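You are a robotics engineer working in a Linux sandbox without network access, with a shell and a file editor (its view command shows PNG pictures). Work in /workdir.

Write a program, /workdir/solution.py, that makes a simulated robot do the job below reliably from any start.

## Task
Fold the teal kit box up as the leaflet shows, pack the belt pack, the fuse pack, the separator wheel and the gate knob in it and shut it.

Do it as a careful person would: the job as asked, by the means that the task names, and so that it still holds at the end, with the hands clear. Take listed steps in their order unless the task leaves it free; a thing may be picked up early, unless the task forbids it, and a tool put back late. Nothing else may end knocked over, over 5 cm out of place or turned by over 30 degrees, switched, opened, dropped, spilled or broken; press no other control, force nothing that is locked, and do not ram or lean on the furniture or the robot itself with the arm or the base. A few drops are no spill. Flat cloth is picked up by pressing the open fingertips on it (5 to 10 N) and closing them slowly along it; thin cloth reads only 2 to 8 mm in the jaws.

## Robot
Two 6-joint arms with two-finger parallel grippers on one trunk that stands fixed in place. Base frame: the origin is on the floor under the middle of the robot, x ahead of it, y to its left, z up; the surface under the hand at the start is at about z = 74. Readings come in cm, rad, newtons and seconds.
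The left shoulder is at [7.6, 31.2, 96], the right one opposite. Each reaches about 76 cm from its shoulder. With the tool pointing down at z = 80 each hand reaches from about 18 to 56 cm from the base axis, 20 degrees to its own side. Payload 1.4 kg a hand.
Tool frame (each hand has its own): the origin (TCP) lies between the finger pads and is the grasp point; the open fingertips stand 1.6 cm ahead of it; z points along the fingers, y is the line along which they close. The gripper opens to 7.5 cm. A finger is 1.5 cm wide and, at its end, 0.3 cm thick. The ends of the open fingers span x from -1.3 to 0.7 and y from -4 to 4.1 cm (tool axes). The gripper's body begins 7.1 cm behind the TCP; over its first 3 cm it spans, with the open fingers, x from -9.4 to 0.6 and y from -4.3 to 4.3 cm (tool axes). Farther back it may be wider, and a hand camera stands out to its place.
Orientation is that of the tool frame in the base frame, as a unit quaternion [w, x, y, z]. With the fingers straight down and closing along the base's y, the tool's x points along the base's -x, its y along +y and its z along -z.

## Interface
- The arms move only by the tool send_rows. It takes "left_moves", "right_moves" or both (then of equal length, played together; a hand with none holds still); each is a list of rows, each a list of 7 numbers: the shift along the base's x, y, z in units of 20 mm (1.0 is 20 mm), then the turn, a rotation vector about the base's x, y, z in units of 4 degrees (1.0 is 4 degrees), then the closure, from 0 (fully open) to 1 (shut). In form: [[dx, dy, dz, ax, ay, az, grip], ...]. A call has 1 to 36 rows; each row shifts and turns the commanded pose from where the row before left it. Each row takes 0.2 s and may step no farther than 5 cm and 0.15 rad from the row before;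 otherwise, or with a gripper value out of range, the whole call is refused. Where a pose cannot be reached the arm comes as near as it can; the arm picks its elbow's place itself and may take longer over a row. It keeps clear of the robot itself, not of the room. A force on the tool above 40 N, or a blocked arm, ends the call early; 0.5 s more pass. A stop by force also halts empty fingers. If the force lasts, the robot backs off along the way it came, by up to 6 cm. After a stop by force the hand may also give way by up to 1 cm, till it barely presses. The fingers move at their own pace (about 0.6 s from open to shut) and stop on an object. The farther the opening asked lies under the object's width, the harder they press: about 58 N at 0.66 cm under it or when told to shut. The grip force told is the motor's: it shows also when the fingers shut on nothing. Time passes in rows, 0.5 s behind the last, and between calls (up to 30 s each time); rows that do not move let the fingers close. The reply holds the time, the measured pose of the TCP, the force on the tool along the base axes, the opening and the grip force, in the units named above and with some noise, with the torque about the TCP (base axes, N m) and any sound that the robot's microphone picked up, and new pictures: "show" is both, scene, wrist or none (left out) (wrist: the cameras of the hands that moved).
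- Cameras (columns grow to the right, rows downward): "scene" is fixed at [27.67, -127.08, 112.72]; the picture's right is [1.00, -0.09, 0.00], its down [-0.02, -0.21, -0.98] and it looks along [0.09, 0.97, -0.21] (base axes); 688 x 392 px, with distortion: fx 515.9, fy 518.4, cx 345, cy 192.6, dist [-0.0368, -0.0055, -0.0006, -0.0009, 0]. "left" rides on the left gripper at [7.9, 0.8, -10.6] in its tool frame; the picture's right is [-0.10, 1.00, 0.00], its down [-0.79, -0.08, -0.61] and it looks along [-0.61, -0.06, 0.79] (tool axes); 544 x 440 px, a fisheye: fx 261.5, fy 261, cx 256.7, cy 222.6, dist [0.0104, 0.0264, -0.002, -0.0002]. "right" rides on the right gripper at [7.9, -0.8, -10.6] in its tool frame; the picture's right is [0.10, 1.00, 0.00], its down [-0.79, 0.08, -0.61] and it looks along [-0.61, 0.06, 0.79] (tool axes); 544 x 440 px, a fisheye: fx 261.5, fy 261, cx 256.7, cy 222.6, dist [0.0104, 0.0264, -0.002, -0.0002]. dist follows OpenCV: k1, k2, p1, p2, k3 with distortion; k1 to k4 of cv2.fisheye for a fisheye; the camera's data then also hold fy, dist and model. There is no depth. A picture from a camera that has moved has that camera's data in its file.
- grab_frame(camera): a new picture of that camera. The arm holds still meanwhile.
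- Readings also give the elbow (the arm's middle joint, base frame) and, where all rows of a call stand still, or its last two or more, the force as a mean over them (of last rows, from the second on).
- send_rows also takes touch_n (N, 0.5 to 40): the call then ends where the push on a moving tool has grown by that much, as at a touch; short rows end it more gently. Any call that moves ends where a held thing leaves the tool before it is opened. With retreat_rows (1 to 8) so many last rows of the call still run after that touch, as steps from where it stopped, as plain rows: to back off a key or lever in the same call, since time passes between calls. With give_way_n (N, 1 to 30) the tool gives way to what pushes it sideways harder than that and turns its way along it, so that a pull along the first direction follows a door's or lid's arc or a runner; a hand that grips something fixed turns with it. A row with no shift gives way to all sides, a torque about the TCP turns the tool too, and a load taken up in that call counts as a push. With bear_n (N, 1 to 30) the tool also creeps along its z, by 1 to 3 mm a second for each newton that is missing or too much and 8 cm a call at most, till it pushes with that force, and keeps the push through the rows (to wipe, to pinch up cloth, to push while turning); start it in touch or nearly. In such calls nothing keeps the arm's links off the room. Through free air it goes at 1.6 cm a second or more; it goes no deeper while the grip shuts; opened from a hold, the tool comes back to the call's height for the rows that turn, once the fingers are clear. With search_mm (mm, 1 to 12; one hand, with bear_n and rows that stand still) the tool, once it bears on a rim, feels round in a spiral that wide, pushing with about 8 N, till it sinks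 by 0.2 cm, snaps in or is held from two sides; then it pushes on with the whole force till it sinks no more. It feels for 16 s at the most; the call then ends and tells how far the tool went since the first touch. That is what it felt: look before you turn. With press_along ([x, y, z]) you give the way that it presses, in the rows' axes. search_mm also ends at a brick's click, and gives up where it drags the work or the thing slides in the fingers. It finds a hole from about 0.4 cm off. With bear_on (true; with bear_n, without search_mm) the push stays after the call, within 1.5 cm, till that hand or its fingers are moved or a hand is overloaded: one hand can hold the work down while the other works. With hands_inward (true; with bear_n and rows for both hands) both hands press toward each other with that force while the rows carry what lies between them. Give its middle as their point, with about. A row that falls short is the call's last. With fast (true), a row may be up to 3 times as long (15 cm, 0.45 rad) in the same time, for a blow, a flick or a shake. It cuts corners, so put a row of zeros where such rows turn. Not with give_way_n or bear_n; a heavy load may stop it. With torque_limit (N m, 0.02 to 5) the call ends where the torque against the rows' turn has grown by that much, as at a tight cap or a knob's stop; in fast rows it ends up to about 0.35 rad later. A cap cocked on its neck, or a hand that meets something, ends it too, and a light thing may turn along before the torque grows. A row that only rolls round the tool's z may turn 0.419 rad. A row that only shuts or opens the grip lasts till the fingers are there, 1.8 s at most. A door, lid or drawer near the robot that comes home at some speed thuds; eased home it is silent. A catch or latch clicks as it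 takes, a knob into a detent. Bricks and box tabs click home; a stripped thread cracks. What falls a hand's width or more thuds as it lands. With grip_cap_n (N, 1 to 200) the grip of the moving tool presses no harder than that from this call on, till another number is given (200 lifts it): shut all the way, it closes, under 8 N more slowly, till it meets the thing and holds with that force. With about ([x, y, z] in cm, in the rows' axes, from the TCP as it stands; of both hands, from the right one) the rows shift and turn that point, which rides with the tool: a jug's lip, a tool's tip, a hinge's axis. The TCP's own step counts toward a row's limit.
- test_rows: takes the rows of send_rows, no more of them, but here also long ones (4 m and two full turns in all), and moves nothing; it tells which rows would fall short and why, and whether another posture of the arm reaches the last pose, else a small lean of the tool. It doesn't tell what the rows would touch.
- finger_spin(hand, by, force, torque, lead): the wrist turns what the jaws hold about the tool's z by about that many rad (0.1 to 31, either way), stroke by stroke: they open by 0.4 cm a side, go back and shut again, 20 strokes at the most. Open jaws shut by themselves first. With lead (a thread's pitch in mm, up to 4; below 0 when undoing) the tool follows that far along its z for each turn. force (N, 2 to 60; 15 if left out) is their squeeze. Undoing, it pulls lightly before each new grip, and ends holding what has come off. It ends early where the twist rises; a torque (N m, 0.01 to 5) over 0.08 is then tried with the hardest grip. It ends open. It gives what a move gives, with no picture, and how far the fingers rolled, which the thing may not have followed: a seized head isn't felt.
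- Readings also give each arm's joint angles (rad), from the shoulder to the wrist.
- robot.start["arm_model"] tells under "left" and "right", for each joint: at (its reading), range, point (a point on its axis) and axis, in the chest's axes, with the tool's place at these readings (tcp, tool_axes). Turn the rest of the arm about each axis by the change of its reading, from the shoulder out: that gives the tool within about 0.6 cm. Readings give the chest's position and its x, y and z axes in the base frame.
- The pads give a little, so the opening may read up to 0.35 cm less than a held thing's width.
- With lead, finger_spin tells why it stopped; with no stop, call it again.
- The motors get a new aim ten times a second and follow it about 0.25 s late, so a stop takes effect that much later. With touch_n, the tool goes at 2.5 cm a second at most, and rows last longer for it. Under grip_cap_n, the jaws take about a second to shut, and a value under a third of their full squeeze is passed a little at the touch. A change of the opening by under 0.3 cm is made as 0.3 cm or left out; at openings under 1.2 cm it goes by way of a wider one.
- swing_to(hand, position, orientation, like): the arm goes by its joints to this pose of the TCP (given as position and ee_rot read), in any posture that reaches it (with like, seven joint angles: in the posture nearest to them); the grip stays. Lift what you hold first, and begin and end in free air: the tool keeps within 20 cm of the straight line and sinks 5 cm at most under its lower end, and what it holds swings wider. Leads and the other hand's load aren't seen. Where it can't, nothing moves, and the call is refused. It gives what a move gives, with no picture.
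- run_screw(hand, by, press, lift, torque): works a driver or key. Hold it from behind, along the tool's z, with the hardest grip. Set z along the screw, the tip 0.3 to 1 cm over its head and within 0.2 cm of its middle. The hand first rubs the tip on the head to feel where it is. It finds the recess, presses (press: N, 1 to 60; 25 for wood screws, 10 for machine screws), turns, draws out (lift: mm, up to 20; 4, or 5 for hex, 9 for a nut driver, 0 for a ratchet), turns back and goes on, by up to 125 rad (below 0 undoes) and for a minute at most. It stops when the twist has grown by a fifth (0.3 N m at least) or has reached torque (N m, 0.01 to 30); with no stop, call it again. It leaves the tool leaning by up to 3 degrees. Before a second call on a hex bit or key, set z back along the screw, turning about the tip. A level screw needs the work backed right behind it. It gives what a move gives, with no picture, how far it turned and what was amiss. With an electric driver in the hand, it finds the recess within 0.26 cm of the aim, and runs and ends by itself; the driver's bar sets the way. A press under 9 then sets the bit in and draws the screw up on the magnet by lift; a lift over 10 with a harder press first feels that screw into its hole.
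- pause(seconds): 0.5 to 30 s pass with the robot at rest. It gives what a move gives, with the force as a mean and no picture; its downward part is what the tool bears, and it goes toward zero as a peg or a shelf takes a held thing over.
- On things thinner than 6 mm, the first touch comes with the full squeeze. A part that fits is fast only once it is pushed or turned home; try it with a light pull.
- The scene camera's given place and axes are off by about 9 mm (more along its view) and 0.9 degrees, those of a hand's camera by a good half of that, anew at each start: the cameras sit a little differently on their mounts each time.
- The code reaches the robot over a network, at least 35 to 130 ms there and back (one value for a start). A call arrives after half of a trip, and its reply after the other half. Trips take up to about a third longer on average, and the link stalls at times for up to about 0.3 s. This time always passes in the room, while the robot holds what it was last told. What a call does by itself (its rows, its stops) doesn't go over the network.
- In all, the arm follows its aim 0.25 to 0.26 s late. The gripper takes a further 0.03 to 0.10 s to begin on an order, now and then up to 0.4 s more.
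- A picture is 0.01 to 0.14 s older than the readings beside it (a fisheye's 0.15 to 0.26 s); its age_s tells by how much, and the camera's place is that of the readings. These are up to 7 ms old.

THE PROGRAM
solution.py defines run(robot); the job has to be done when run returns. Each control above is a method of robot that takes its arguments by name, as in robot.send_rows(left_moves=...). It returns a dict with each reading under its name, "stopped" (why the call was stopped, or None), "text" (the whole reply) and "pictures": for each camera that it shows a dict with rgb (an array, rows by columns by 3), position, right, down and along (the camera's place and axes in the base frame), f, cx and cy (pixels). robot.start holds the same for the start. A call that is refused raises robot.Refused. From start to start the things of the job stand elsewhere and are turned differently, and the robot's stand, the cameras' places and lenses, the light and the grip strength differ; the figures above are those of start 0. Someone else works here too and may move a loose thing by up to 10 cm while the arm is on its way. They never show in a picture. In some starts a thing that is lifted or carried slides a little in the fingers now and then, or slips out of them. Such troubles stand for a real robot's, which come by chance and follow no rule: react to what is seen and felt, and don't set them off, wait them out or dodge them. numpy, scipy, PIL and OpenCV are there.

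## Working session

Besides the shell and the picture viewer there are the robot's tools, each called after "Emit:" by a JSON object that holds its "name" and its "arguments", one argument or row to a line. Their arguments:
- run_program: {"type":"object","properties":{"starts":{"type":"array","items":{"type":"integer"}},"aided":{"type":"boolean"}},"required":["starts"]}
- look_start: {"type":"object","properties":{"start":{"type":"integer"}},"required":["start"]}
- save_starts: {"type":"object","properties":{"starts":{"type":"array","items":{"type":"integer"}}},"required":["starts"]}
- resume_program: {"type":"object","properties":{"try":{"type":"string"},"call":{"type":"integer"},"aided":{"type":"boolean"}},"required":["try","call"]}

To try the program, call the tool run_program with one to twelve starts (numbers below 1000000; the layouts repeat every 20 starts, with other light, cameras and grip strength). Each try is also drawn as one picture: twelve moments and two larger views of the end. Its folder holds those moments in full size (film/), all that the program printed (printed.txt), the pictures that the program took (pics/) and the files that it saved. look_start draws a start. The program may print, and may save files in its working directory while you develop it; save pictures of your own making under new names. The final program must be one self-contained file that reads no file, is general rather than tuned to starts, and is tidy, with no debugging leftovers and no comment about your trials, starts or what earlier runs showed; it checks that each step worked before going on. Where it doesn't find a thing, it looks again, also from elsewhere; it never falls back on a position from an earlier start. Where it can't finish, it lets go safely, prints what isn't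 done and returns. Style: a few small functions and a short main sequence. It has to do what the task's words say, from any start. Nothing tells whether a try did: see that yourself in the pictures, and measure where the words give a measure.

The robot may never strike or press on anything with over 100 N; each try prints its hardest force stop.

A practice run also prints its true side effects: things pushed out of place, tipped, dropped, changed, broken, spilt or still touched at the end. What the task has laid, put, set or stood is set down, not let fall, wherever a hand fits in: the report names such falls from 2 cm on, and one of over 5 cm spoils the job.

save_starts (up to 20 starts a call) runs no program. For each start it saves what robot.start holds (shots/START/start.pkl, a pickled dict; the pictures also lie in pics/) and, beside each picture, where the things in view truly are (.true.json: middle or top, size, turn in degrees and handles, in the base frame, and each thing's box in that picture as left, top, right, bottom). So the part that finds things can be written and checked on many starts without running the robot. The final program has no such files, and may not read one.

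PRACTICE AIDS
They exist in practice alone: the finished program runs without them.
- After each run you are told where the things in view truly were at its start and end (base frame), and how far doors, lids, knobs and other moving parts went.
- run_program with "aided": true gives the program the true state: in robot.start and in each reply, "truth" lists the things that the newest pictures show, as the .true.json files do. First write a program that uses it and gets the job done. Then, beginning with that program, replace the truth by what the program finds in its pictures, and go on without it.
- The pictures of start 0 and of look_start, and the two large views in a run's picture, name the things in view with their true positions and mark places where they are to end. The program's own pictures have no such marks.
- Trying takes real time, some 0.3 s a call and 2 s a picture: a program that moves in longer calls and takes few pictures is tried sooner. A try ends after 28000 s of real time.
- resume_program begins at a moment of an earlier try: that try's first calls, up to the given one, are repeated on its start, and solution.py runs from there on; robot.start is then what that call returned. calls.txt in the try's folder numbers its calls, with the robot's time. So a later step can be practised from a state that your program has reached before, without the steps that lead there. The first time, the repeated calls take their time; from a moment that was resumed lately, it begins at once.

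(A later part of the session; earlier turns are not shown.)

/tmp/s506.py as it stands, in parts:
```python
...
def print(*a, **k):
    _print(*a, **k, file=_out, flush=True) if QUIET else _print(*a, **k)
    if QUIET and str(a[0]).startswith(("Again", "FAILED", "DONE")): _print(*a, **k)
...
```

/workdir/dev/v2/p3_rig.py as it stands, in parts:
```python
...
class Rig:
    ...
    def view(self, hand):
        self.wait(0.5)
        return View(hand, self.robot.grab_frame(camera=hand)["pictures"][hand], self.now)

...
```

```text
Again: a move was stopped.
Again: a move was stopped.
Again: a move was stopped.
Giving up: the lid does not stay shut. Not done: shut the lid.

start 133: the program ran to its end; ended at 1349 s after 684 calls; force stops 0; side effects: none; picture: runs/085_start133/film.png
truly, at the start (base frame, cm): teal kit box middle [45.7, -13.4, 74.1], turned -7.0 degrees; belt pack middle [53.9, 39.2, 74.9], turned 177.0 degrees; teal kit box inside top [45.7, -13.2, 74.3], turned -7.0 degrees; fuse pack middle [31.6, 28.5, 74.8], turned -73.0 degrees; separator wheel middle [66.3, -24.2, 74.9], turned 10.0 degrees; gate knob middle [46.6, -40.8, 75.0], turned -144.0 degrees; teal kit box left lid wing middle [37.3, 9.6, 74.1], turned to 0.0 degrees (shut 90.0, open 0.0); teal kit box left front ear middle [32.0, -22.4, 74.1], turned to -0.0 degrees (shut 90.0, open 0.0); teal kit box left back ear middle [34.8, -1.1, 74.1], turned to 0.0 degrees (shut 90.0, open 0.0); teal kit box left side middle [33.4, -11.8, 74.1], turned to 0.0 degrees (shut 90.0, open 0.0); teal kit box front wall middle [44.3, -24.2, 74.1], turned to -0.0 degrees (shut 90.0, open 0.0); teal kit box wall top middle [43.9, -27.3, 74.1], turned to -0.0 degrees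 (shut 90.0, open 0.0); teal kit box inner wall middle [43.5, -30.3, 74.1], turned to -0.0 degrees (shut 90.0, open 0.0); teal kit box lid middle [48.5, 7.8, 74.1], turned to 0.0 degrees (shut 90.0, open 0.0); teal kit box lid flap middle [49.8, 17.6, 74.1], turned to 0.0 degrees (shut 90.0, open 0.0); teal kit box back wall middle [47.1, -2.6, 74.1], turned to -0.0 degrees (shut 90.0, open 0.0)
truly, at the end (base frame, cm): teal kit box middle [37.4, -3.3, 74.1], turned 1.0 degrees; belt pack middle [40.6, -0.9, 75.2], turned -178.0 degrees; teal kit box inside top [37.4, -3.1, 74.3], turned 1.0 degrees; fuse pack middle [33.0, -0.7, 75.1], turned 1.0 degrees; separator wheel middle [40.8, -7.0, 75.2], turned 63.0 degrees; gate knob middle [34.2, -6.9, 75.3], turned -89.0 degrees; teal kit box wall top middle [37.6, -11.2, 79.7], turned to 86.8 degrees (shut 90.0, open 0.0); teal kit box front wall middle [37.6, -11.5, 76.9], turned to 89.5 degrees (shut 90.0, open 0.0); teal kit box inner wall middle [37.6, -10.8, 77.0], turned to 92.4 degrees (shut 90.0, open 0.0); teal kit box lid flap middle [37.6, -10.3, 77.4], turned to 87.6 degrees (shut 90.0, open 0.0); teal kit box back wall middle [37.2, 5.0, 76.9], turned to 87.7 degrees (shut 90.0, open 0.0); teal kit box left back ear middle [30.5, 4.4, 76.9], turned to 89.5 degrees (shut 90.0, open 0.0); teal kit box lid middle [37.4, -2.6, 79.7], turned to 92.1 degrees (shut 90.0, open 0.0); teal kit box right back ear middle [43.9, 4.7, 76.9], turned to 89.5 degrees (shut 90.0, open 0.0); teal kit box left lid wing middle [28.3, -3.2, 77.5], turned to 93.1 degrees (shut 90.0, open 0.0); teal kit box left side middle [27.7, -3.5, 76.9], turned to 89.3 degrees (shut 90.0, open 0.0)
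truly, parts that move: teal kit box left lid wing turns from 90 (shut) to 0 (open) degrees: 0 at the start, 0 to 158.2 on the way, 93.1 at the end; teal kit box left front ear turns from 90 (shut) to 0 (open) degrees: -0 at the start, -27.6 to 172 on the way, 89.6 at the end; teal kit box left back ear turns from 90 (shut) to 0 (open) degrees: 0 at the start, -27.6 to 172 on the way, 89.5 at the end; teal kit box left side turns from 90 (shut) to 0 (open) degrees: 0 at the start, 0 to 146.2 on the way, 89.3 at the end; teal kit box front wall turns from 90 (shut) to 0 (open) degrees: -0 at the start, -0.1 to 90.5 on the way, 89.5 at the end; teal kit box wall top turns from 90 (shut) to 0 (open) degrees: -0 at the start, -0.3 to 96.9 on the way, 86.8 at the end; teal kit box inner wall turns from 90 (shut) to 0 (open) degrees: -0 at the start, -0 to 109.2 on the way, 92.4 at the end; teal kit box lid turns from 90 (shut) to 0 (open) degrees: 0 at the start, -0.2 to 92.1 on the way, 92.1 at the end
Again: the finger slipped off the card's edge.
Again: the gate knob is not where it was.
The box is folded, packed and shut.

start 134: the program ran to its end; ended at 1237 s after 623 calls; force stops 0; side effects: none; picture: runs/085_start134/film.png
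truly, at the start (base frame, cm): teal kit box middle [37.0, -19.0, 74.1], turned -12.0 degrees; belt pack middle [66.3, 28.4, 74.9], turned -168.0 degrees; teal kit box inside top [37.1, -18.8, 74.3], turned -12.0 degrees; fuse pack middle [42.2, 19.5, 74.8], turned 172.0 degrees; separator wheel middle [44.0, -53.6, 74.9], turned -158.0 degrees; gate knob middle [51.5, -41.0, 75.0], turned -3.0 degrees; teal kit box left lid wing middle [30.5, 4.6, 74.1], turned to 0.0 degrees (shut 90.0, open 0.0); teal kit box left back ear middle [27.2, -5.9, 74.1], turned to 0.0 degrees (shut 90.0, open 0.0); teal kit box lid middle [41.5, 1.9, 74.1], turned to 0.0 degrees (shut 90.0, open 0.0); teal kit box front wall middle [34.8, -29.7, 74.1], turned to -0.0 degrees (shut 90.0, open 0.0); teal kit box left front ear middle [22.7, -26.9, 74.1], turned to -0.0 degrees (shut 90.0, open 0.0); teal kit box wall top middle [34.1, -32.7, 74.1], turned to -0.0 degrees (shut 90.0, open 0.0); teal kit box back wall middle [39.3, -8.3, 74.1], turned to -0.0 degrees (shut 90.0, open 0.0); teal kit box lid flap middle [43.6, 11.6, 74.1], turned to 0.0 degrees (shut 90.0, open 0.0); teal kit box inner wall middle [33.5, -35.7, 74.1], turned to -0.0 degrees (shut 90.0, open 0.0); teal kit box left side middle [24.9, -16.4, 74.1], turned to 0.0 degrees (shut 90.0, open 0.0)
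truly, at the end (base frame, cm): teal kit box middle [38.8, -4.1, 74.1], turned 2.0 degrees; belt pack middle [42.4, -1.3, 75.2], turned -178.0 degrees; teal kit box inside top [38.8, -3.9, 74.3], turned 2.0 degrees; fuse pack middle [34.3, -1.4, 75.1], turned -178.0 degrees; separator wheel middle [42.1, -8.0, 75.2], turned -51.0 degrees; gate knob middle [35.3, -7.9, 75.3], turned 86.0 degrees; teal kit box wall top middle [39.0, -11.9, 79.7], turned to 85.9 degrees (shut 90.0, open 0.0); teal kit box front wall middle [39.0, -12.3, 76.9], turned to 89.5 degrees (shut 90.0, open 0.0); teal kit box inner wall middle [39.0, -11.5, 77.0], turned to 93.3 degrees (shut 90.0, open 0.0); teal kit box lid flap middle [39.0, -11.1, 77.4], turned to 87.6 degrees (shut 90.0, open 0.0); teal kit box back wall middle [38.6, 4.2, 76.9], turned to 87.7 degrees (shut 90.0, open 0.0); teal kit box lid middle [38.8, -3.4, 79.7], turned to 92.2 degrees (shut 90.0, open 0.0); teal kit box left back ear middle [31.8, 3.6, 76.9], turned to 89.6 degrees (shut 90.0, open 0.0); teal kit box left side middle [29.1, -4.4, 76.9], turned to 89.3 degrees (shut 90.0, open 0.0); teal kit box left lid wing middle [29.7, -4.0, 77.5], turned to 93.2 degrees (shut 90.0, open 0.0); teal kit box right back ear middle [45.3, 3.9, 76.9], turned to 89.6 degrees (shut 90.0, open 0.0)
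truly, parts that move: teal kit box left lid wing turns from 90 (shut) to 0 (open) degrees: 0 at the start, 0 to 158 on the way, 93.2 at the end; teal kit box left back ear turns from 90 (shut) to 0 (open) degrees: 0 at the start, -18.5 to 172 on the way, 89.6 at the end; teal kit box lid turns from 90 (shut) to 0 (open) degrees: 0 at the start, -0.2 to 92.2 on the way, 92.2 at the end; teal kit box front wall turns from 90 (shut) to 0 (open) degrees: -0 at the start, -0.1 to 90.5 on the way, 89.5 at the end; teal kit box left front ear turns from 90 (shut) to 0 (open) degrees: -0 at the start, -18.5 to 171.9 on the way, 89.6 at the end; teal kit box wall top turns from 90 (shut) to 0 (open) degrees: -0 at the start, -0.3 to 97.1 on the way, 85.9 at the end; teal kit box back wall turns from 90 (shut) to 0 (open) degrees: -0 at the start, -0.1 to 90.5 on the way, 87.7 at the end; teal kit box lid flap turns from 90 (shut) to 0 (open) degrees: 0 at the start, -53 to 102.4 on the way, 87.6 at the end
The box is folded, packed and shut.

start 135: the program ran to its end; ended at 1294 s after 671 calls; force stops 0; side effects: none; picture: runs/085_start135/film.png
truly, at the start (base frame, cm): teal kit box middle [39.1, -5.3, 74.1], turned 9.0 degrees; belt pack middle [62.1, 26.2, 74.9], turned 84.0 degrees; teal kit box inside top [39.1, -5.2, 74.3], turned 9.0 degrees; fuse pack middle [62.2, 13.4, 74.8], turned -69.0 degrees; separator wheel middle [47.6, -34.2, 74.9], turned -48.0 degrees; gate knob middle [38.2, -47.0, 75.0], turned 85.0 degrees; teal kit box lid flap middle [34.4, 25.6, 74.1], turned to 0.0 degrees (shut 90.0, open 0.0); teal kit box lid middle [35.9, 15.7, 74.1], turned to 0.0 degrees (shut 90.0, open 0.0); teal kit box left lid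 wing middle [24.7, 14.4, 74.1], turned to 0.0 degrees (shut 90.0, open 0.0); teal kit box right lid wing middle [47.1, 17.8, 74.1], turned to 0.0 degrees (shut 90.0, open 0.0); teal kit box inner wall middle [41.7, -22.2, 74.1], turned to -0.0 degrees (shut 90.0, open 0.0); teal kit box back wall middle [37.5, 5.5, 74.1], turned to -0.0 degrees (shut 90.0, open 0.0); teal kit box left back ear middle [25.3, 3.4, 74.1], turned to 0.0 degrees (shut 90.0, open 0.0); teal kit box left front ear middle [28.5, -17.9, 74.1], turned to -0.0 degrees (shut 90.0, open 0.0)
truly, at the end (base frame, cm): teal kit box middle [38.9, -4.1, 74.1], turned 1.0 degrees; belt pack middle [42.1, -1.5, 75.2], turned -178.0 degrees; teal kit box inside top [38.9, -3.9, 74.3], turned 1.0 degrees; fuse pack middle [34.0, -1.6, 75.1], turned 1.0 degrees; separator wheel middle [42.0, -8.0, 75.2], turned 32.0 degrees; gate knob middle [35.3, -7.9, 75.3], turned 176.0 degrees; teal kit box wall top middle [39.0, -12.0, 79.7], turned to 87.2 degrees (shut 90.0, open 0.0); teal kit box front wall middle [39.1, -12.3, 76.9], turned to 89.5 degrees (shut 90.0, open 0.0); teal kit box inner wall middle [39.0, -11.6, 77.0], turned to 92.1 degrees (shut 90.0, open 0.0); teal kit box lid flap middle [39.0, -11.1, 77.3], turned to 87.5 degrees (shut 90.0, open 0.0); teal kit box back wall middle [38.7, 4.2, 76.9], turned to 87.7 degrees (shut 90.0, open 0.0); teal kit box left back ear middle [32.0, 3.6, 76.9], turned to 89.6 degrees (shut 90.0, open 0.0); teal kit box lid middle [38.9, -3.4, 79.6], turned to 92.3 degrees (shut 90.0, open 0.0); teal kit box right back ear middle [45.4, 3.9, 76.9], turned to 89.5 degrees (shut 90.0, open 0.0); teal kit box left side middle [29.2, -4.3, 76.9], turned to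 89.3 degrees (shut 90.0, open 0.0); teal kit box left lid wing middle [29.8, -3.9, 77.5], turned to 93.1 degrees (shut 90.0, open 0.0)
truly, parts that move: teal kit box lid flap turns from 90 (shut) to 0 (open) degrees: 0 at the start, -53.2 to 103.2 on the way, 87.5 at the end; teal kit box lid turns from 90 (shut) to 0 (open) degrees: 0 at the start, -0.2 to 92.3 on the way, 92.3 at the end; teal kit box left lid wing turns from 90 (shut) to 0 (open) degrees: 0 at the start, 0 to 158.1 on the way, 93.1 at the end; teal kit box right lid wing turns from 90 (shut) to 0 (open) degrees: 0 at the start, 0 to 159.4 on the way, 94.2 at the end; teal kit box inner wall turns from 90 (shut) to 0 (open) degrees: -0 at the start, -0 to 111.3 on the way, 92.1 at the end; teal kit box back wall turns from 90 (shut) to 0 (open) degrees: -0 at the start, -0.1 to 90.5 on the way, 87.7 at the end; teal kit box left back ear turns from 90 (shut) to 0 (open) degrees: 0 at the start, -19 to 172 on the way, 89.6 at the end; teal kit box left front ear turns from 90 (shut) to 0 (open) degrees: -0 at the start, -19.1 to 172 on the way, 89.6 at the end
Again: the gate knob is not in the fingers.
Again: the gate knob is not where it was.
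The box is folded, packed and shut.

start 136: the program ran to its end; ended at 1267 s after 630 calls; force stops 0; side effects: none; picture: runs/085_start136/film.png
truly, at the start (base frame, cm): teal kit box middle [41.7, -8.7, 74.1], turned -18.0 degrees; belt pack middle [38.4, 37.9, 74.9], turned 15.0 degrees; teal kit box inside top [41.8, -8.5, 74.3], turned -18.0 degrees; fuse pack middle [57.1, 29.4, 74.8], turned -69.0 degrees; separator wheel middle [40.5, -38.4, 74.9], turned -151.0 degrees; gate knob middle [58.2, -43.9, 75.0], turned 20.0 degrees; teal kit box left front ear middle [26.6, -15.1, 74.1], turned to -0.0 degrees (shut 90.0, open 0.0); teal kit box wall top middle [37.4, -22.0, 74.1], turned to -0.0 degrees (shut 90.0, open 0.0); teal kit box front wall middle [38.4, -19.1, 74.1], turned to -0.0 degrees (shut 90.0, open 0.0); teal kit box inner wall middle [36.5, -24.9, 74.1], turned to -0.0 degrees (shut 90.0, open 0.0); teal kit box left side middle [29.9, -4.8, 74.1], turned to 0.0 degrees (shut 90.0, open 0.0); teal kit box right front ear middle [50.2, -22.7, 74.1], turned to -0.0 degrees (shut 90.0, open 0.0); teal kit box left back ear middle [33.3, 5.4, 74.1], turned to 0.0 degrees (shut 90.0, open 0.0); teal kit box right side middle [53.6, -12.5, 74.1], turned to 0.0 degrees (shut 90.0, open 0.0); teal kit box back wall middle [45.1, 1.7, 74.1], turned to -0.0 degrees (shut 90.0, open 0.0); teal kit box left lid wing middle [37.6, 15.4, 74.1], turned to 0.0 degrees (shut 90.0, open 0.0)
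truly, at the end (base frame, cm): teal kit box middle [37.9, -3.4, 74.1], turned 2.0 degrees; belt pack middle [41.1, -0.8, 75.2], turned 2.0 degrees; teal kit box inside top [37.9, -3.3, 74.3], turned 2.0 degrees; fuse pack middle [33.4, -0.8, 75.1], turned 1.0 degrees; separator wheel middle [41.3, -7.5, 75.2], turned -63.0 degrees; gate knob middle [34.3, -7.4, 75.3], turned 110.0 degrees; teal kit box wall top middle [38.1, -11.3, 79.7], turned to 84.8 degrees (shut 90.0, open 0.0); teal kit box front wall middle [38.1, -11.6, 76.9], turned to 89.5 degrees (shut 90.0, open 0.0); teal kit box inner wall middle [38.1, -10.9, 77.0], turned to 94.5 degrees (shut 90.0, open 0.0); teal kit box lid flap middle [38.1, -10.4, 77.1], turned to 86.8 degrees (shut 90.0, open 0.0); teal kit box back wall middle [37.6, 4.8, 76.9], turned to 87.8 degrees (shut 90.0, open 0.0); teal kit box left back ear middle [30.9, 4.2, 76.9], turned to 89.6 degrees (shut 90.0, open 0.0); teal kit box lid middle [37.9, -2.7, 79.5], turned to 93.0 degrees (shut 90.0, open 0.0); teal kit box right back ear middle [44.4, 4.6, 76.9], turned to 89.6 degrees (shut 90.0, open 0.0); teal kit box left side middle [28.2, -3.7, 76.9], turned to 89.4 degrees (shut 90.0, open 0.0); teal kit box left lid wing middle [28.8, -3.3, 77.4], turned to 93.2 degrees (shut 90.0, open 0.0)
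truly, parts that move: teal kit box left front ear turns from 90 (shut) to 0 (open) degrees: -0 at the start, -24.3 to 172 on the way, 89.6 at the end; teal kit box wall top turns from 90 (shut) to 0 (open) degrees: -0 at the start, -0.4 to 96.7 on the way, 84.8 at the end; teal kit box front wall turns from 90 (shut) to 0 (open) degrees: -0 at the start, -0.2 to 90.5 on the way, 89.5 at the end; teal kit box inner wall turns from 90 (shut) to 0 (open) degrees: -0 at the start, -0 to 108.9 on the way, 94.5 at the end; teal kit box left side turns from 90 (shut) to 0 (open) degrees: 0 at the start, 0 to 145.1 on the way, 89.4 at the end; teal kit box right front ear turns from 90 (shut) to 0 (open) degrees: -0 at the start, -44 to 172 on the way, 89.6 at the end; teal kit box left back ear turns from 90 (shut) to 0 (open) degrees: 0 at the start, -24.3 to 171.7 on the way, 89.6 at the end; teal kit box right side turns from 90 (shut) to 0 (open) degrees: 0 at the start, 0 to 150.8 on the way, 89.4 at the end
The box is folded, packed and shut.

start 137: the program ran to its end; ended at 1332 s after 664 calls; force stops 0; side effects: none; picture: runs/085_start137/film.png
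truly, at the start (base frame, cm): teal kit box middle [35.7, -16.3, 74.1], turned 5.0 degrees; belt pack middle [42.7, 33.4, 74.9], turned 20.0 degrees; teal kit box inside top [35.7, -16.2, 74.3], turned 5.0 degrees; fuse pack middle [66.4, 20.5, 74.8], turned 78.0 degrees; separator wheel middle [39.2, -44.7, 74.9], turned -132.0 degrees; gate knob middle [46.6, -42.4, 75.0], turned 64.0 degrees; teal kit box left front ear middle [24.2, -28.1, 74.1], turned to -0.0 degrees (shut 90.0, open 0.0); teal kit box front wall middle [36.6, -27.2, 74.1], turned to -0.0 degrees (shut 90.0, open 0.0); teal kit box wall top middle [36.9, -30.3, 74.1], turned to -0.0 degrees (shut 90.0, open 0.0); teal kit box inner wall middle [37.1, -33.3, 74.1], turned to -0.0 degrees (shut 90.0, open 0.0); teal kit box left side middle [23.3, -17.4, 74.1], turned to 0.0 degrees (shut 90.0, open 0.0); teal kit box lid flap middle [33.1, 14.8, 74.1], turned to 0.0 degrees (shut 90.0, open 0.0); teal kit box right front ear middle [49.0, -26.0, 74.1], turned to -0.0 degrees (shut 90.0, open 0.0); teal kit box left back ear middle [22.5, -6.6, 74.1], turned to 0.0 degrees (shut 90.0, open 0.0); teal kit box right side middle [48.1, -15.3, 74.1], turned to 0.0 degrees (shut 90.0, open 0.0); teal kit box back wall middle [34.8, -5.4, 74.1], turned to -0.0 degrees (shut 90.0, open 0.0)
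truly, at the end (base frame, cm): teal kit box middle [38.8, -3.0, 74.1], turned 1.0 degrees; belt pack middle [41.8, -0.2, 75.2], turned 2.0 degrees; teal kit box inside top [38.8, -2.9, 74.3], turned 1.0 degrees; fuse pack middle [34.2, 0.1, 75.1], turned -179.0 degrees; separator wheel middle [42.1, -7.1, 75.2], turned -39.0 degrees; gate knob middle [35.1, -7.1, 75.3], turned 156.0 degrees; teal kit box wall top middle [39.0, -10.9, 79.7], turned to 87.0 degrees (shut 90.0, open 0.0); teal kit box front wall middle [39.0, -11.2, 76.9], turned to 89.5 degrees (shut 90.0, open 0.0); teal kit box inner wall middle [39.0, -10.5, 77.0], turned to 92.2 degrees (shut 90.0, open 0.0); teal kit box lid flap middle [39.0, -10.1, 77.1], turned to 86.6 degrees (shut 90.0, open 0.0); teal kit box back wall middle [38.6, 5.2, 76.9], turned to 87.8 degrees (shut 90.0, open 0.0); teal kit box left back ear middle [31.9, 4.6, 76.9], turned to 89.6 degrees (shut 90.0, open 0.0); teal kit box lid middle [38.8, -2.3, 79.5], turned to 93.2 degrees (shut 90.0, open 0.0); teal kit box right back ear middle [45.3, 5.0, 76.8], turned to 89.5 degrees (shut 90.0, open 0.0); teal kit box left side middle [29.2, -3.3, 76.9], turned to 89.4 degrees (shut 90.0, open 0.0); teal kit box left lid wing middle [29.7, -2.9, 77.4], turned to 93.2 degrees (shut 90.0, open 0.0)
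truly, parts that move: teal kit box left front ear turns from 90 (shut) to 0 (open) degrees: -0 at the start, -27.9 to 172 on the way, 89.6 at the end; teal kit box front wall turns from 90 (shut) to 0 (open) degrees: -0 at the start, -0.2 to 90.5 on the way, 89.5 at the end; teal kit box wall top turns from 90 (shut) to 0 (open) degrees: -0 at the start, -0.3 to 97.4 on the way, 87 at the end; teal kit box inner wall turns from 90 (shut) to 0 (open) degrees: -0 at the start, -0 to 109.4 on the way, 92.2 at the end; teal kit box left side turns from 90 (shut) to 0 (open) degrees: 0 at the start, 0 to 146.6 on the way, 89.4 at the end; teal kit box lid flap turns from 90 (shut) to 0 (open) degrees: 0 at the start, -52.7 to 105.1 on the way, 86.6 at the end; teal kit box right front ear turns from 90 (shut) to 0 (open) degrees: -0 at the start, -71.1 to 172 on the way, 89.6 at the end; teal kit box left back ear turns from 90 (shut) to 0 (open) degrees: 0 at the start, -27.9 to 170.3 on the way, 89.6 at the end
Again: the separator wheel is not in the fingers.
Again: the separator wheel is not where it was.
The box is folded, packed and shut.

start 138: the program ran to its end; ended at 1313 s after 640 calls; force stops 0; side effects: none; picture: runs/085_start138/film.png
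truly, at the start (base frame, cm): teal kit box middle [33.5, -0.5, 74.1], turned -16.0 degrees; belt pack middle [52.2, 43.9, 74.9], turned 70.0 degrees; teal kit box inside top [33.6, -0.4, 74.3], turned -16.0 degrees; fuse pack middle [32.3, 43.9, 74.8], turned -49.0 degrees; separator wheel middle [44.5, -38.2, 74.9], turned 119.0 degrees; gate knob middle [47.8, -25.9, 75.0], turned 160.0 degrees; teal kit box front wall middle [30.5, -11.0, 74.1], turned to -0.0 degrees (shut 90.0, open 0.0); teal kit box wall top middle [29.7, -14.0, 74.1], turned to -0.0 degrees (shut 90.0, open 0.0); teal kit box inner wall middle [28.9, -16.9, 74.1], turned to -0.0 degrees (shut 90.0, open 0.0); teal kit box lid middle [39.3, 20.0, 74.1], turned to 0.0 degrees (shut 90.0, open 0.0); teal kit box left lid wing middle [28.5, 23.4, 74.1], turned to 0.0 degrees (shut 90.0, open 0.0); teal kit box back wall middle [36.5, 10.0, 74.1], turned to -0.0 degrees (shut 90.0, open 0.0); teal kit box right front ear middle [42.5, -14.2, 74.1], turned to -0.0 degrees (shut 90.0, open 0.0); teal kit box lid flap middle [42.0, 29.6, 74.1], turned to 0.0 degrees (shut 90.0, open 0.0); teal kit box left back ear middle [24.5, 13.2, 74.1], turned to 0.0 degrees (shut 90.0, open 0.0); teal kit box left front ear middle [18.7, -7.5, 74.1], turned to -0.0 degrees (shut 90.0, open 0.0)
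truly, at the end (base frame, cm): teal kit box middle [38.6, -4.0, 74.1], turned 1.0 degrees; belt pack middle [41.8, -1.3, 75.2], turned 1.0 degrees; teal kit box inside top [38.6, -3.8, 74.3], turned 1.0 degrees; fuse pack middle [34.0, -1.1, 75.1], turned 1.0 degrees; separator wheel middle [41.9, -7.7, 75.2], turned -154.0 degrees; gate knob middle [35.0, -7.6, 75.3], turned -131.0 degrees; teal kit box wall top middle [38.6, -11.8, 79.7], turned to 88.1 degrees (shut 90.0, open 0.0); teal kit box front wall middle [38.6, -12.1, 76.9], turned to 89.5 degrees (shut 90.0, open 0.0); teal kit box inner wall middle [38.6, -11.4, 77.0], turned to 91.1 degrees (shut 90.0, open 0.0); teal kit box lid flap middle [38.6, -11.0, 77.2], turned to 87.0 degrees (shut 90.0, open 0.0); teal kit box back wall middle [38.5, 4.3, 76.9], turned to 87.8 degrees (shut 90.0, open 0.0); teal kit box left back ear middle [31.7, 3.8, 76.9], turned to 89.5 degrees (shut 90.0, open 0.0); teal kit box lid middle [38.6, -3.3, 79.6], turned to 92.8 degrees (shut 90.0, open 0.0); teal kit box right back ear middle [45.1, 4.0, 76.8], turned to 89.5 degrees (shut 90.0, open 0.0); teal kit box left side middle [28.9, -4.1, 76.9], turned to 89.4 degrees (shut 90.0, open 0.0); teal kit box left lid wing middle [29.5, -3.7, 77.4], turned to 93.3 degrees (shut 90.0, open 0.0)
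truly, parts that move: teal kit box front wall turns from 90 (shut) to 0 (open) degrees: -0 at the start, -0.1 to 90.5 on the way, 89.5 at the end; teal kit box wall top turns from 90 (shut) to 0 (open) degrees: -0 at the start, -0.4 to 97.3 on the way, 88.1 at the end; teal kit box inner wall turns from 90 (shut) to 0 (open) degrees: -0 at the start, -0 to 109.7 on the way, 91.1 at the end; teal kit box lid turns from 90 (shut) to 0 (open) degrees: 0 at the start, -0.1 to 92.8 on the way, 92.8 at the end; teal kit box left lid wing turns from 90 (shut) to 0 (open) degrees: 0 at the start, 0 to 158.5 on the way, 93.3 at the end; teal kit box back wall turns from 90 (shut) to 0 (open) degrees: -0 at the start, -0.2 to 90.5 on the way, 87.8 at the end; teal kit box right front ear turns from 90 (shut) to 0 (open) degrees: -0 at the start, -68.6 to 172 on the way, 89.6 at the end; teal kit box lid flap turns from 90 (shut) to 0 (open) degrees: 0 at the start, -52.4 to 103.2 on the way, 87 at the end
Again: a move was stopped.
Again: the belt pack is not where it was.
The box is folded, packed and shut.

start 139: the program ran to its end; ended at 1367 s after 688 calls; force stops 0; side effects: none; picture: runs/085_start139/film.png
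truly, at the start (base frame, cm): teal kit box middle [38.2, -8.0, 74.1], turned 26.0 degrees; belt pack middle [63.0, 31.0, 74.9], turned 126.0 degrees; teal kit box inside top [38.1, -7.9, 74.3], turned 26.0 degrees; fuse pack middle [40.2, 31.7, 74.8], turned 153.0 degrees; separator wheel middle [60.5, -23.9, 74.9], turned 66.0 degrees; gate knob middle [27.9, -30.9, 75.0], turned 90.0 degrees; teal kit box left front ear middle [31.7, -23.1, 74.1], turned to -0.0 degrees (shut 90.0, open 0.0); teal kit box front wall middle [42.9, -17.9, 74.1], turned to -0.0 degrees (shut 90.0, open 0.0); teal kit box wall top middle [44.3, -20.7, 74.1], turned to -0.0 degrees (shut 90.0, open 0.0); teal kit box left side middle [27.0, -13.4, 74.1], turned to 0.0 degrees (shut 90.0, open 0.0); teal kit box inner wall middle [45.6, -23.4, 74.1], turned to -0.0 degrees (shut 90.0, open 0.0); teal kit box lid middle [29.0, 11.2, 74.1], turned to -0.0 degrees (shut 90.0, open 0.0); teal kit box left lid wing middle [18.6, 6.6, 74.1], turned to 0.0 degrees (shut 90.0, open 0.0); teal kit box left back ear middle [22.4, -3.7, 74.1], turned to 0.0 degrees (shut 90.0, open 0.0); teal kit box right front ear middle [54.1, -12.4, 74.1], turned to -0.0 degrees (shut 90.0, open 0.0); teal kit box back wall middle [33.5, 1.8, 74.1], turned to -0.0 degrees (shut 90.0, open 0.0)
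truly, at the end (base frame, cm): teal kit box middle [39.7, -3.8, 74.1], turned 1.0 degrees; belt pack middle [43.2, -1.2, 75.2], turned -178.0 degrees; teal kit box inside top [39.7, -3.6, 74.3], turned 1.0 degrees; fuse pack middle [34.8, -0.9, 75.1], turned -178.0 degrees; separator wheel middle [43.2, -7.5, 75.2], turned 110.0 degrees; gate knob middle [36.2, -7.5, 75.3], turned 167.0 degrees; teal kit box wall top middle [39.9, -11.6, 79.7], turned to 86.6 degrees (shut 90.0, open 0.0); teal kit box front wall middle [39.9, -12.0, 76.9], turned to 89.5 degrees (shut 90.0, open 0.0); teal kit box inner wall middle [39.9, -11.2, 77.0], turned to 92.6 degrees (shut 90.0, open 0.0); teal kit box lid flap middle [39.9, -10.8, 77.5], turned to 87.8 degrees (shut 90.0, open 0.0); teal kit box back wall middle [39.5, 4.5, 76.9], turned to 87.7 degrees (shut 90.0, open 0.0); teal kit box lid middle [39.7, -3.1, 79.7], turned to 91.9 degrees (shut 90.0, open 0.0); teal kit box left back ear middle [32.8, 3.9, 76.9], turned to 89.5 degrees (shut 90.0, open 0.0); teal kit box left lid wing middle [30.6, -3.6, 77.6], turned to 93.3 degrees (shut 90.0, open 0.0); teal kit box left side middle [30.0, -4.0, 76.9], turned to 89.2 degrees (shut 90.0, open 0.0); teal kit box right back ear middle [46.2, 4.2, 76.9], turned to 89.5 degrees (shut 90.0, open 0.0)
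truly, parts that move: teal kit box left front ear turns from 90 (shut) to 0 (open) degrees: -0 at the start, -27.9 to 172 on the way, 89.6 at the end; teal kit box front wall turns from 90 (shut) to 0 (open) degrees: -0 at the start, -0 to 90.5 on the way, 89.5 at the end; teal kit box wall top turns from 90 (shut) to 0 (open) degrees: -0 at the start, -0.3 to 97 on the way, 86.6 at the end; teal kit box left side turns from 90 (shut) to 0 (open) degrees: 0 at the start, 0 to 146.3 on the way, 89.2 at the end; teal kit box inner wall turns from 90 (shut) to 0 (open) degrees: -0 at the start, -0 to 109.5 on the way, 92.6 at the end; teal kit box lid turns from 90 (shut) to 0 (open) degrees: -0 at the start, -0.2 to 91.9 on the way, 91.9 at the end; teal kit box left lid wing turns from 90 (shut) to 0 (open) degrees: 0 at the start, 0 to 158 on the way, 93.3 at the end; teal kit box left back ear turns from 90 (shut) to 0 (open) degrees: 0 at the start, -27.9 to 172 on the way, 89.5 at the end
Again: a move was stopped.
Again: the fuse pack is not where it was.
The box is folded, packed and shut.
```

View /workdir/runs/085_start132/film.png

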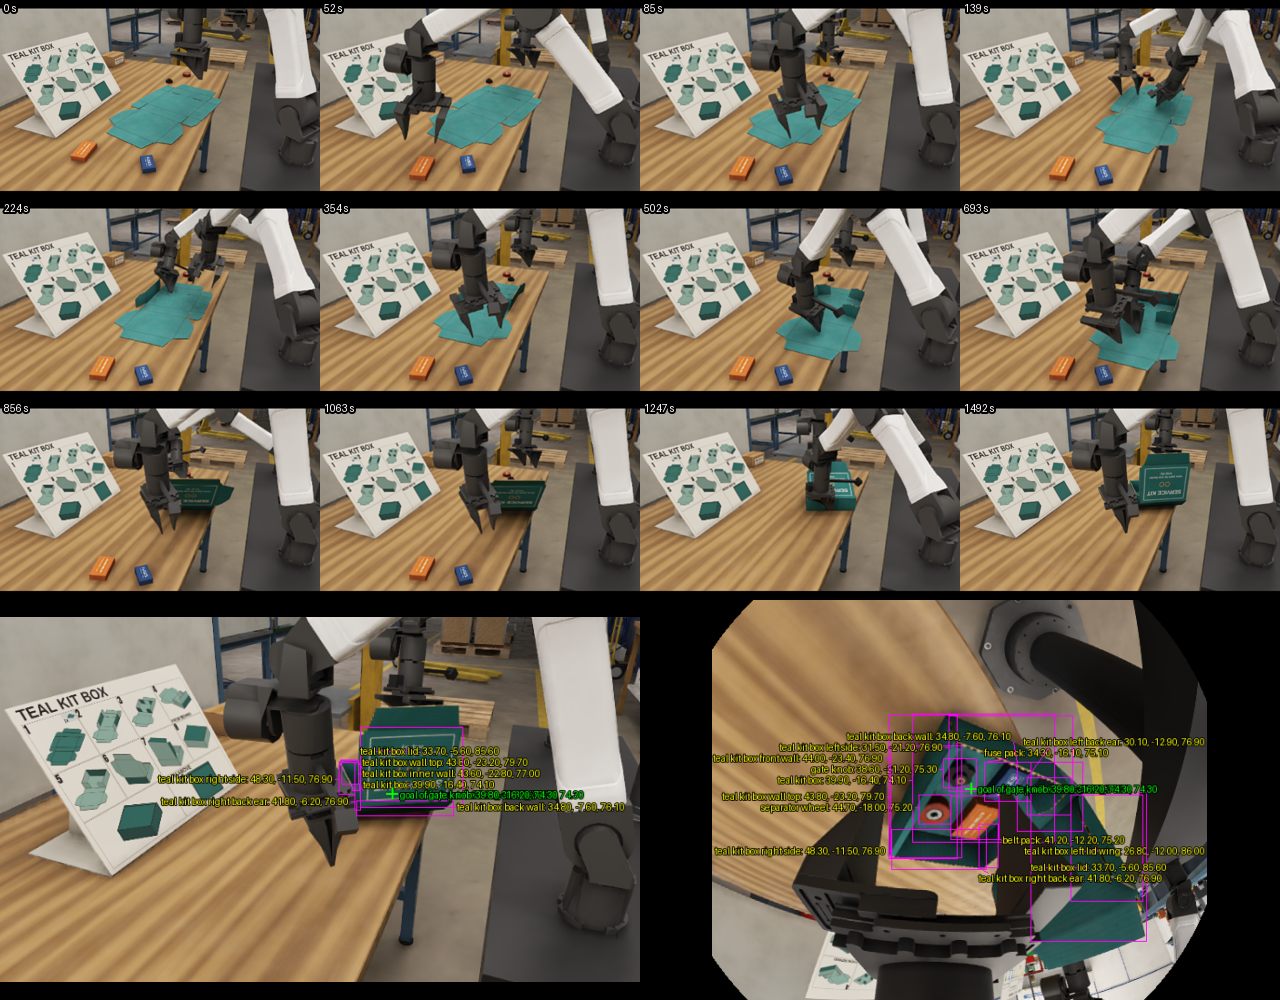

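```bash
cd /workdir/runs/085_start132; ls pics | grep png | tr '\n' ' '; echo; awk '$4!="send_rows"{printf "%s:%s:%s ",$1,$2,$4}' calls.txt | tr ' ' '\n' | grep -v pause | sed 's/grab_frame/g/' | tr '\n' ' '
```

```text
000_left.png 000_right.png 000_scene.png 003_left.png 005_right.png 009_left.png 011_right.png 015_left.png 017_right.png 020_left.png 023_right.png 026_left.png 029_right.png 032_left.png 034_right.png 041_left.png 052_left.png 057_left.png 067_left.png 072_right.png 082_right.png 087_left.png 089_right.png 099_left.png 102_right.png 108_right.png 111_left.png 153_right.png 158_left.png 160_right.png 170_left.png 172_right.png 178_right.png 187_left.png 222_right.png 226_left.png 228_right.png 240_left.png 242_right.png 248_right.png 255_left.png 264_left.png 269_left.png 277_right.png 286_right.png 291_left.png 293_right.png 303_left.png 306_right.png 311_right.png 318_left.png 327_left.png 332_left.png 339_right.png 348_right.png 352_left.png 358_right.png 370_right.png 409_right.png 413_right.png 427_right.png 432_right.png 439_right.png 443_left.png 446_right.png 473_right.png 488_right.png 492_right.png 499_right.png 503_right.png 511_left.png 525_right.png 529_right.png 533_right.png 540_left.png 553_right.png 557_right.png 561_right.png 567_left.png 580_right.png 584_right.png 588_right.png 595_left.png 608_right.png 613_right.png 617_left.png 625_left.png 632_left.png 637_left.png 646_left.png 653_left.png 658_right.png 665_right.png 672_right.png 678_right.png 685_right.png 692_right.png 697_right.png 721_right.png 725_right.png 740_right.png 744_right.png 759_right.png 763_right.png 778_right.png 782_right.png 796_right.png 800_right.png 815_right.png 
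3:3.5:g 5:4.6:g 8:7.3:g 10:8.4:g 13:11.3:g 15:12.4:g 18:16.1:g 20:17.3:g 23:21.6:g 25:22.7:g 28:26.0:g 30:27.1:g 35:41.0:g 44:53.1:g 48:58.2:g 56:68.7:g 60:74.0:g 68:86.2:g 72:91.8:g 74:93.3:g 82:106.9:g 84:108.3:g 89:116.8:g 92:121.7:g 127:182.6:g 131:189.4:g 133:190.8:g 142:203.8:g 144:205.2:g 149:213.8:g 157:225.8:g 188:282.3:g 192:289.3:g 194:290.8:g 205:303.9:g 207:305.4:g 212:314.2:g 219:324.6:g 227:349.5:g 231:357.6:g 239:369.4:g 247:394.9:g 251:402.6:g 253:404.1:g 263:419.8:g 265:421.4:g 270:429.2:g 277:439.7:g 285:465.0:g 289:472.5:g 296:483.8:g 304:509.1:g 308:518.3:g 314:525.9:g 325:551.0:g 356:612.0:swing_to 358:618.9:swing_to 361:622.1:g 365:629.6:g 379:653.4:g 383:661.3:g 390:672.9:g 394:680.7:g 397:686.0:g 422:731.1:g 436:778.9:g 440:788.5:g 447:803.2:g 451:810.6:g 458:819.6:g 471:863.6:g 475:871.8:g 479:880.3:g 486:888.2:g 498:926.3:g 502:934.4:g 506:942.7:g 512:950.2:g 524:987.9:g 528:996.3:g 532:1005.3:g 538:1014.2:g 551:1058.2:g 555:1066.8:g 559:1073.8:g 567:1092.2:g 574:1103.8:g 579:1113.8:g 587:1131.7:g 594:1141.8:g 599:1153.2:g 606:1166.0:g 613:1176.0:g 618:1183.8:g 625:1197.3:g 632:1207.2:g 637:1216.2:g 660:1277.3:g 664:1287.2:g 673:1309.7:swing_to 675:1314.4:swing_to 678:1317.7:g 682:1327.4:g 692:1351.9:swing_to 694:1356.7:swing_to 697:1360.0:g 701:1369.6:g 710:1393.0:swing_to 712:1397.8:swing_to 715:1401.2:g 719:1411.2:g 728:1434.4:swing_to 730:1439.0:swing_to 733:1442.3:g 737:1452.2:g 746:1475.6:swing_to 748:1480.2:swing_to 751:1483.5:g 
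```

```bash
cd /workdir/dev; python3 - <<'E'
import cv2,glob,numpy as np
fs=[f for f in sorted(glob.glob('/workdir/runs/085_start132/pics/*.png')) if 488<=int(f.split('/')[-1][:3])<=613]
print(len(fs))
ims=[cv2.resize(cv2.putText(cv2.imread(f),f.split('/')[-1],(10,430),0,1,(0,255,255),2),None,fx=.72,fy=.72) for f in fs]
while len(ims)%5: ims.append(ims[0]*0)
cv2.imwrite('/tmp/a.png',np.vstack([np.hstack(ims[i:i+5]) for i in range(0,len(ims),5)]))
E
```

```text
19
```

View /tmp/a.png

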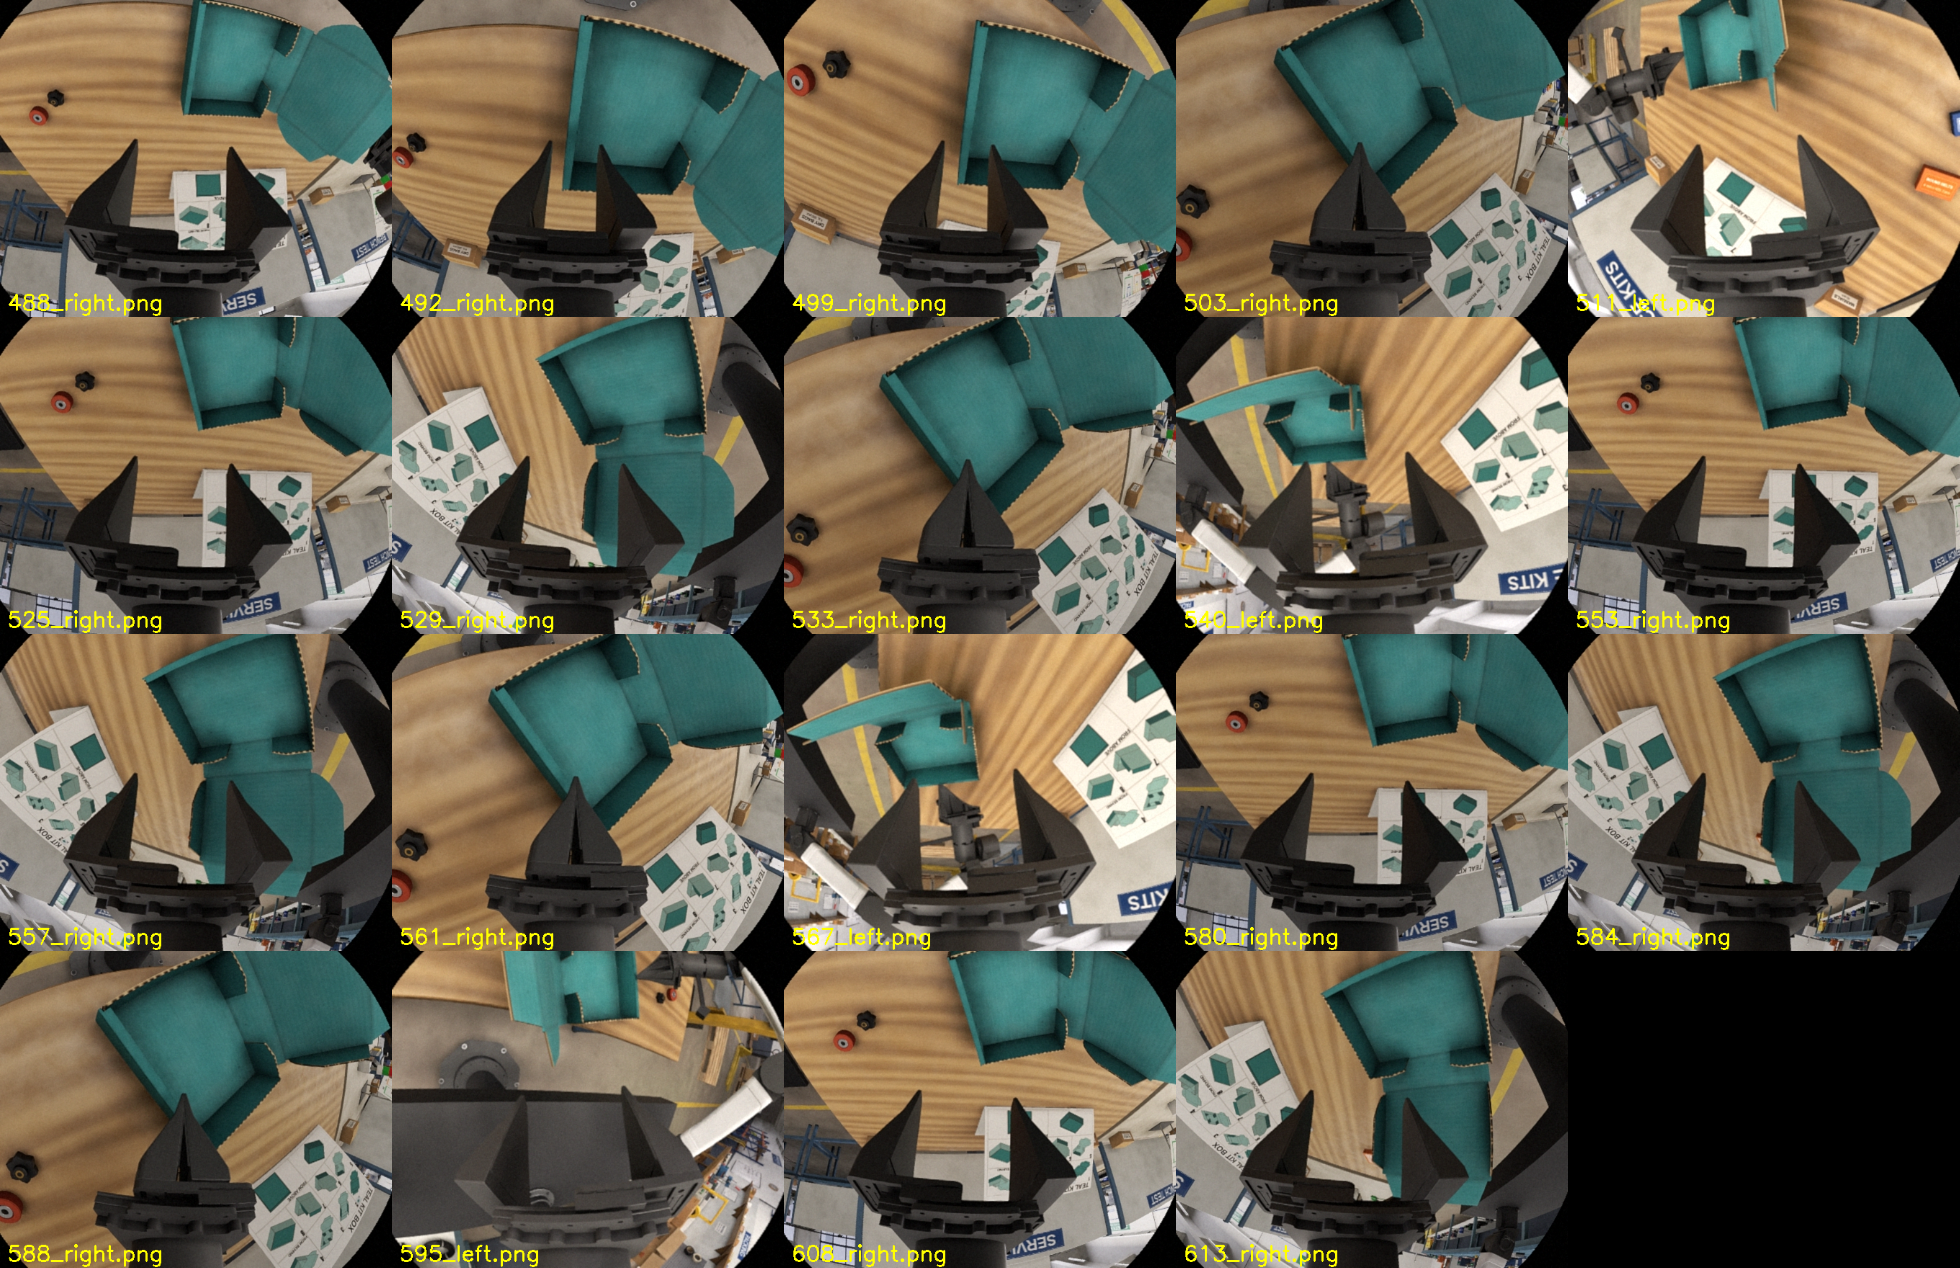

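Emit:
{"name": "save_starts", "arguments": {
  "starts": [132]
}}

```text
shots/132: start.pkl, pics/000_scene.true.json, pics/000_right.true.json, pics/000_left.true.json
```

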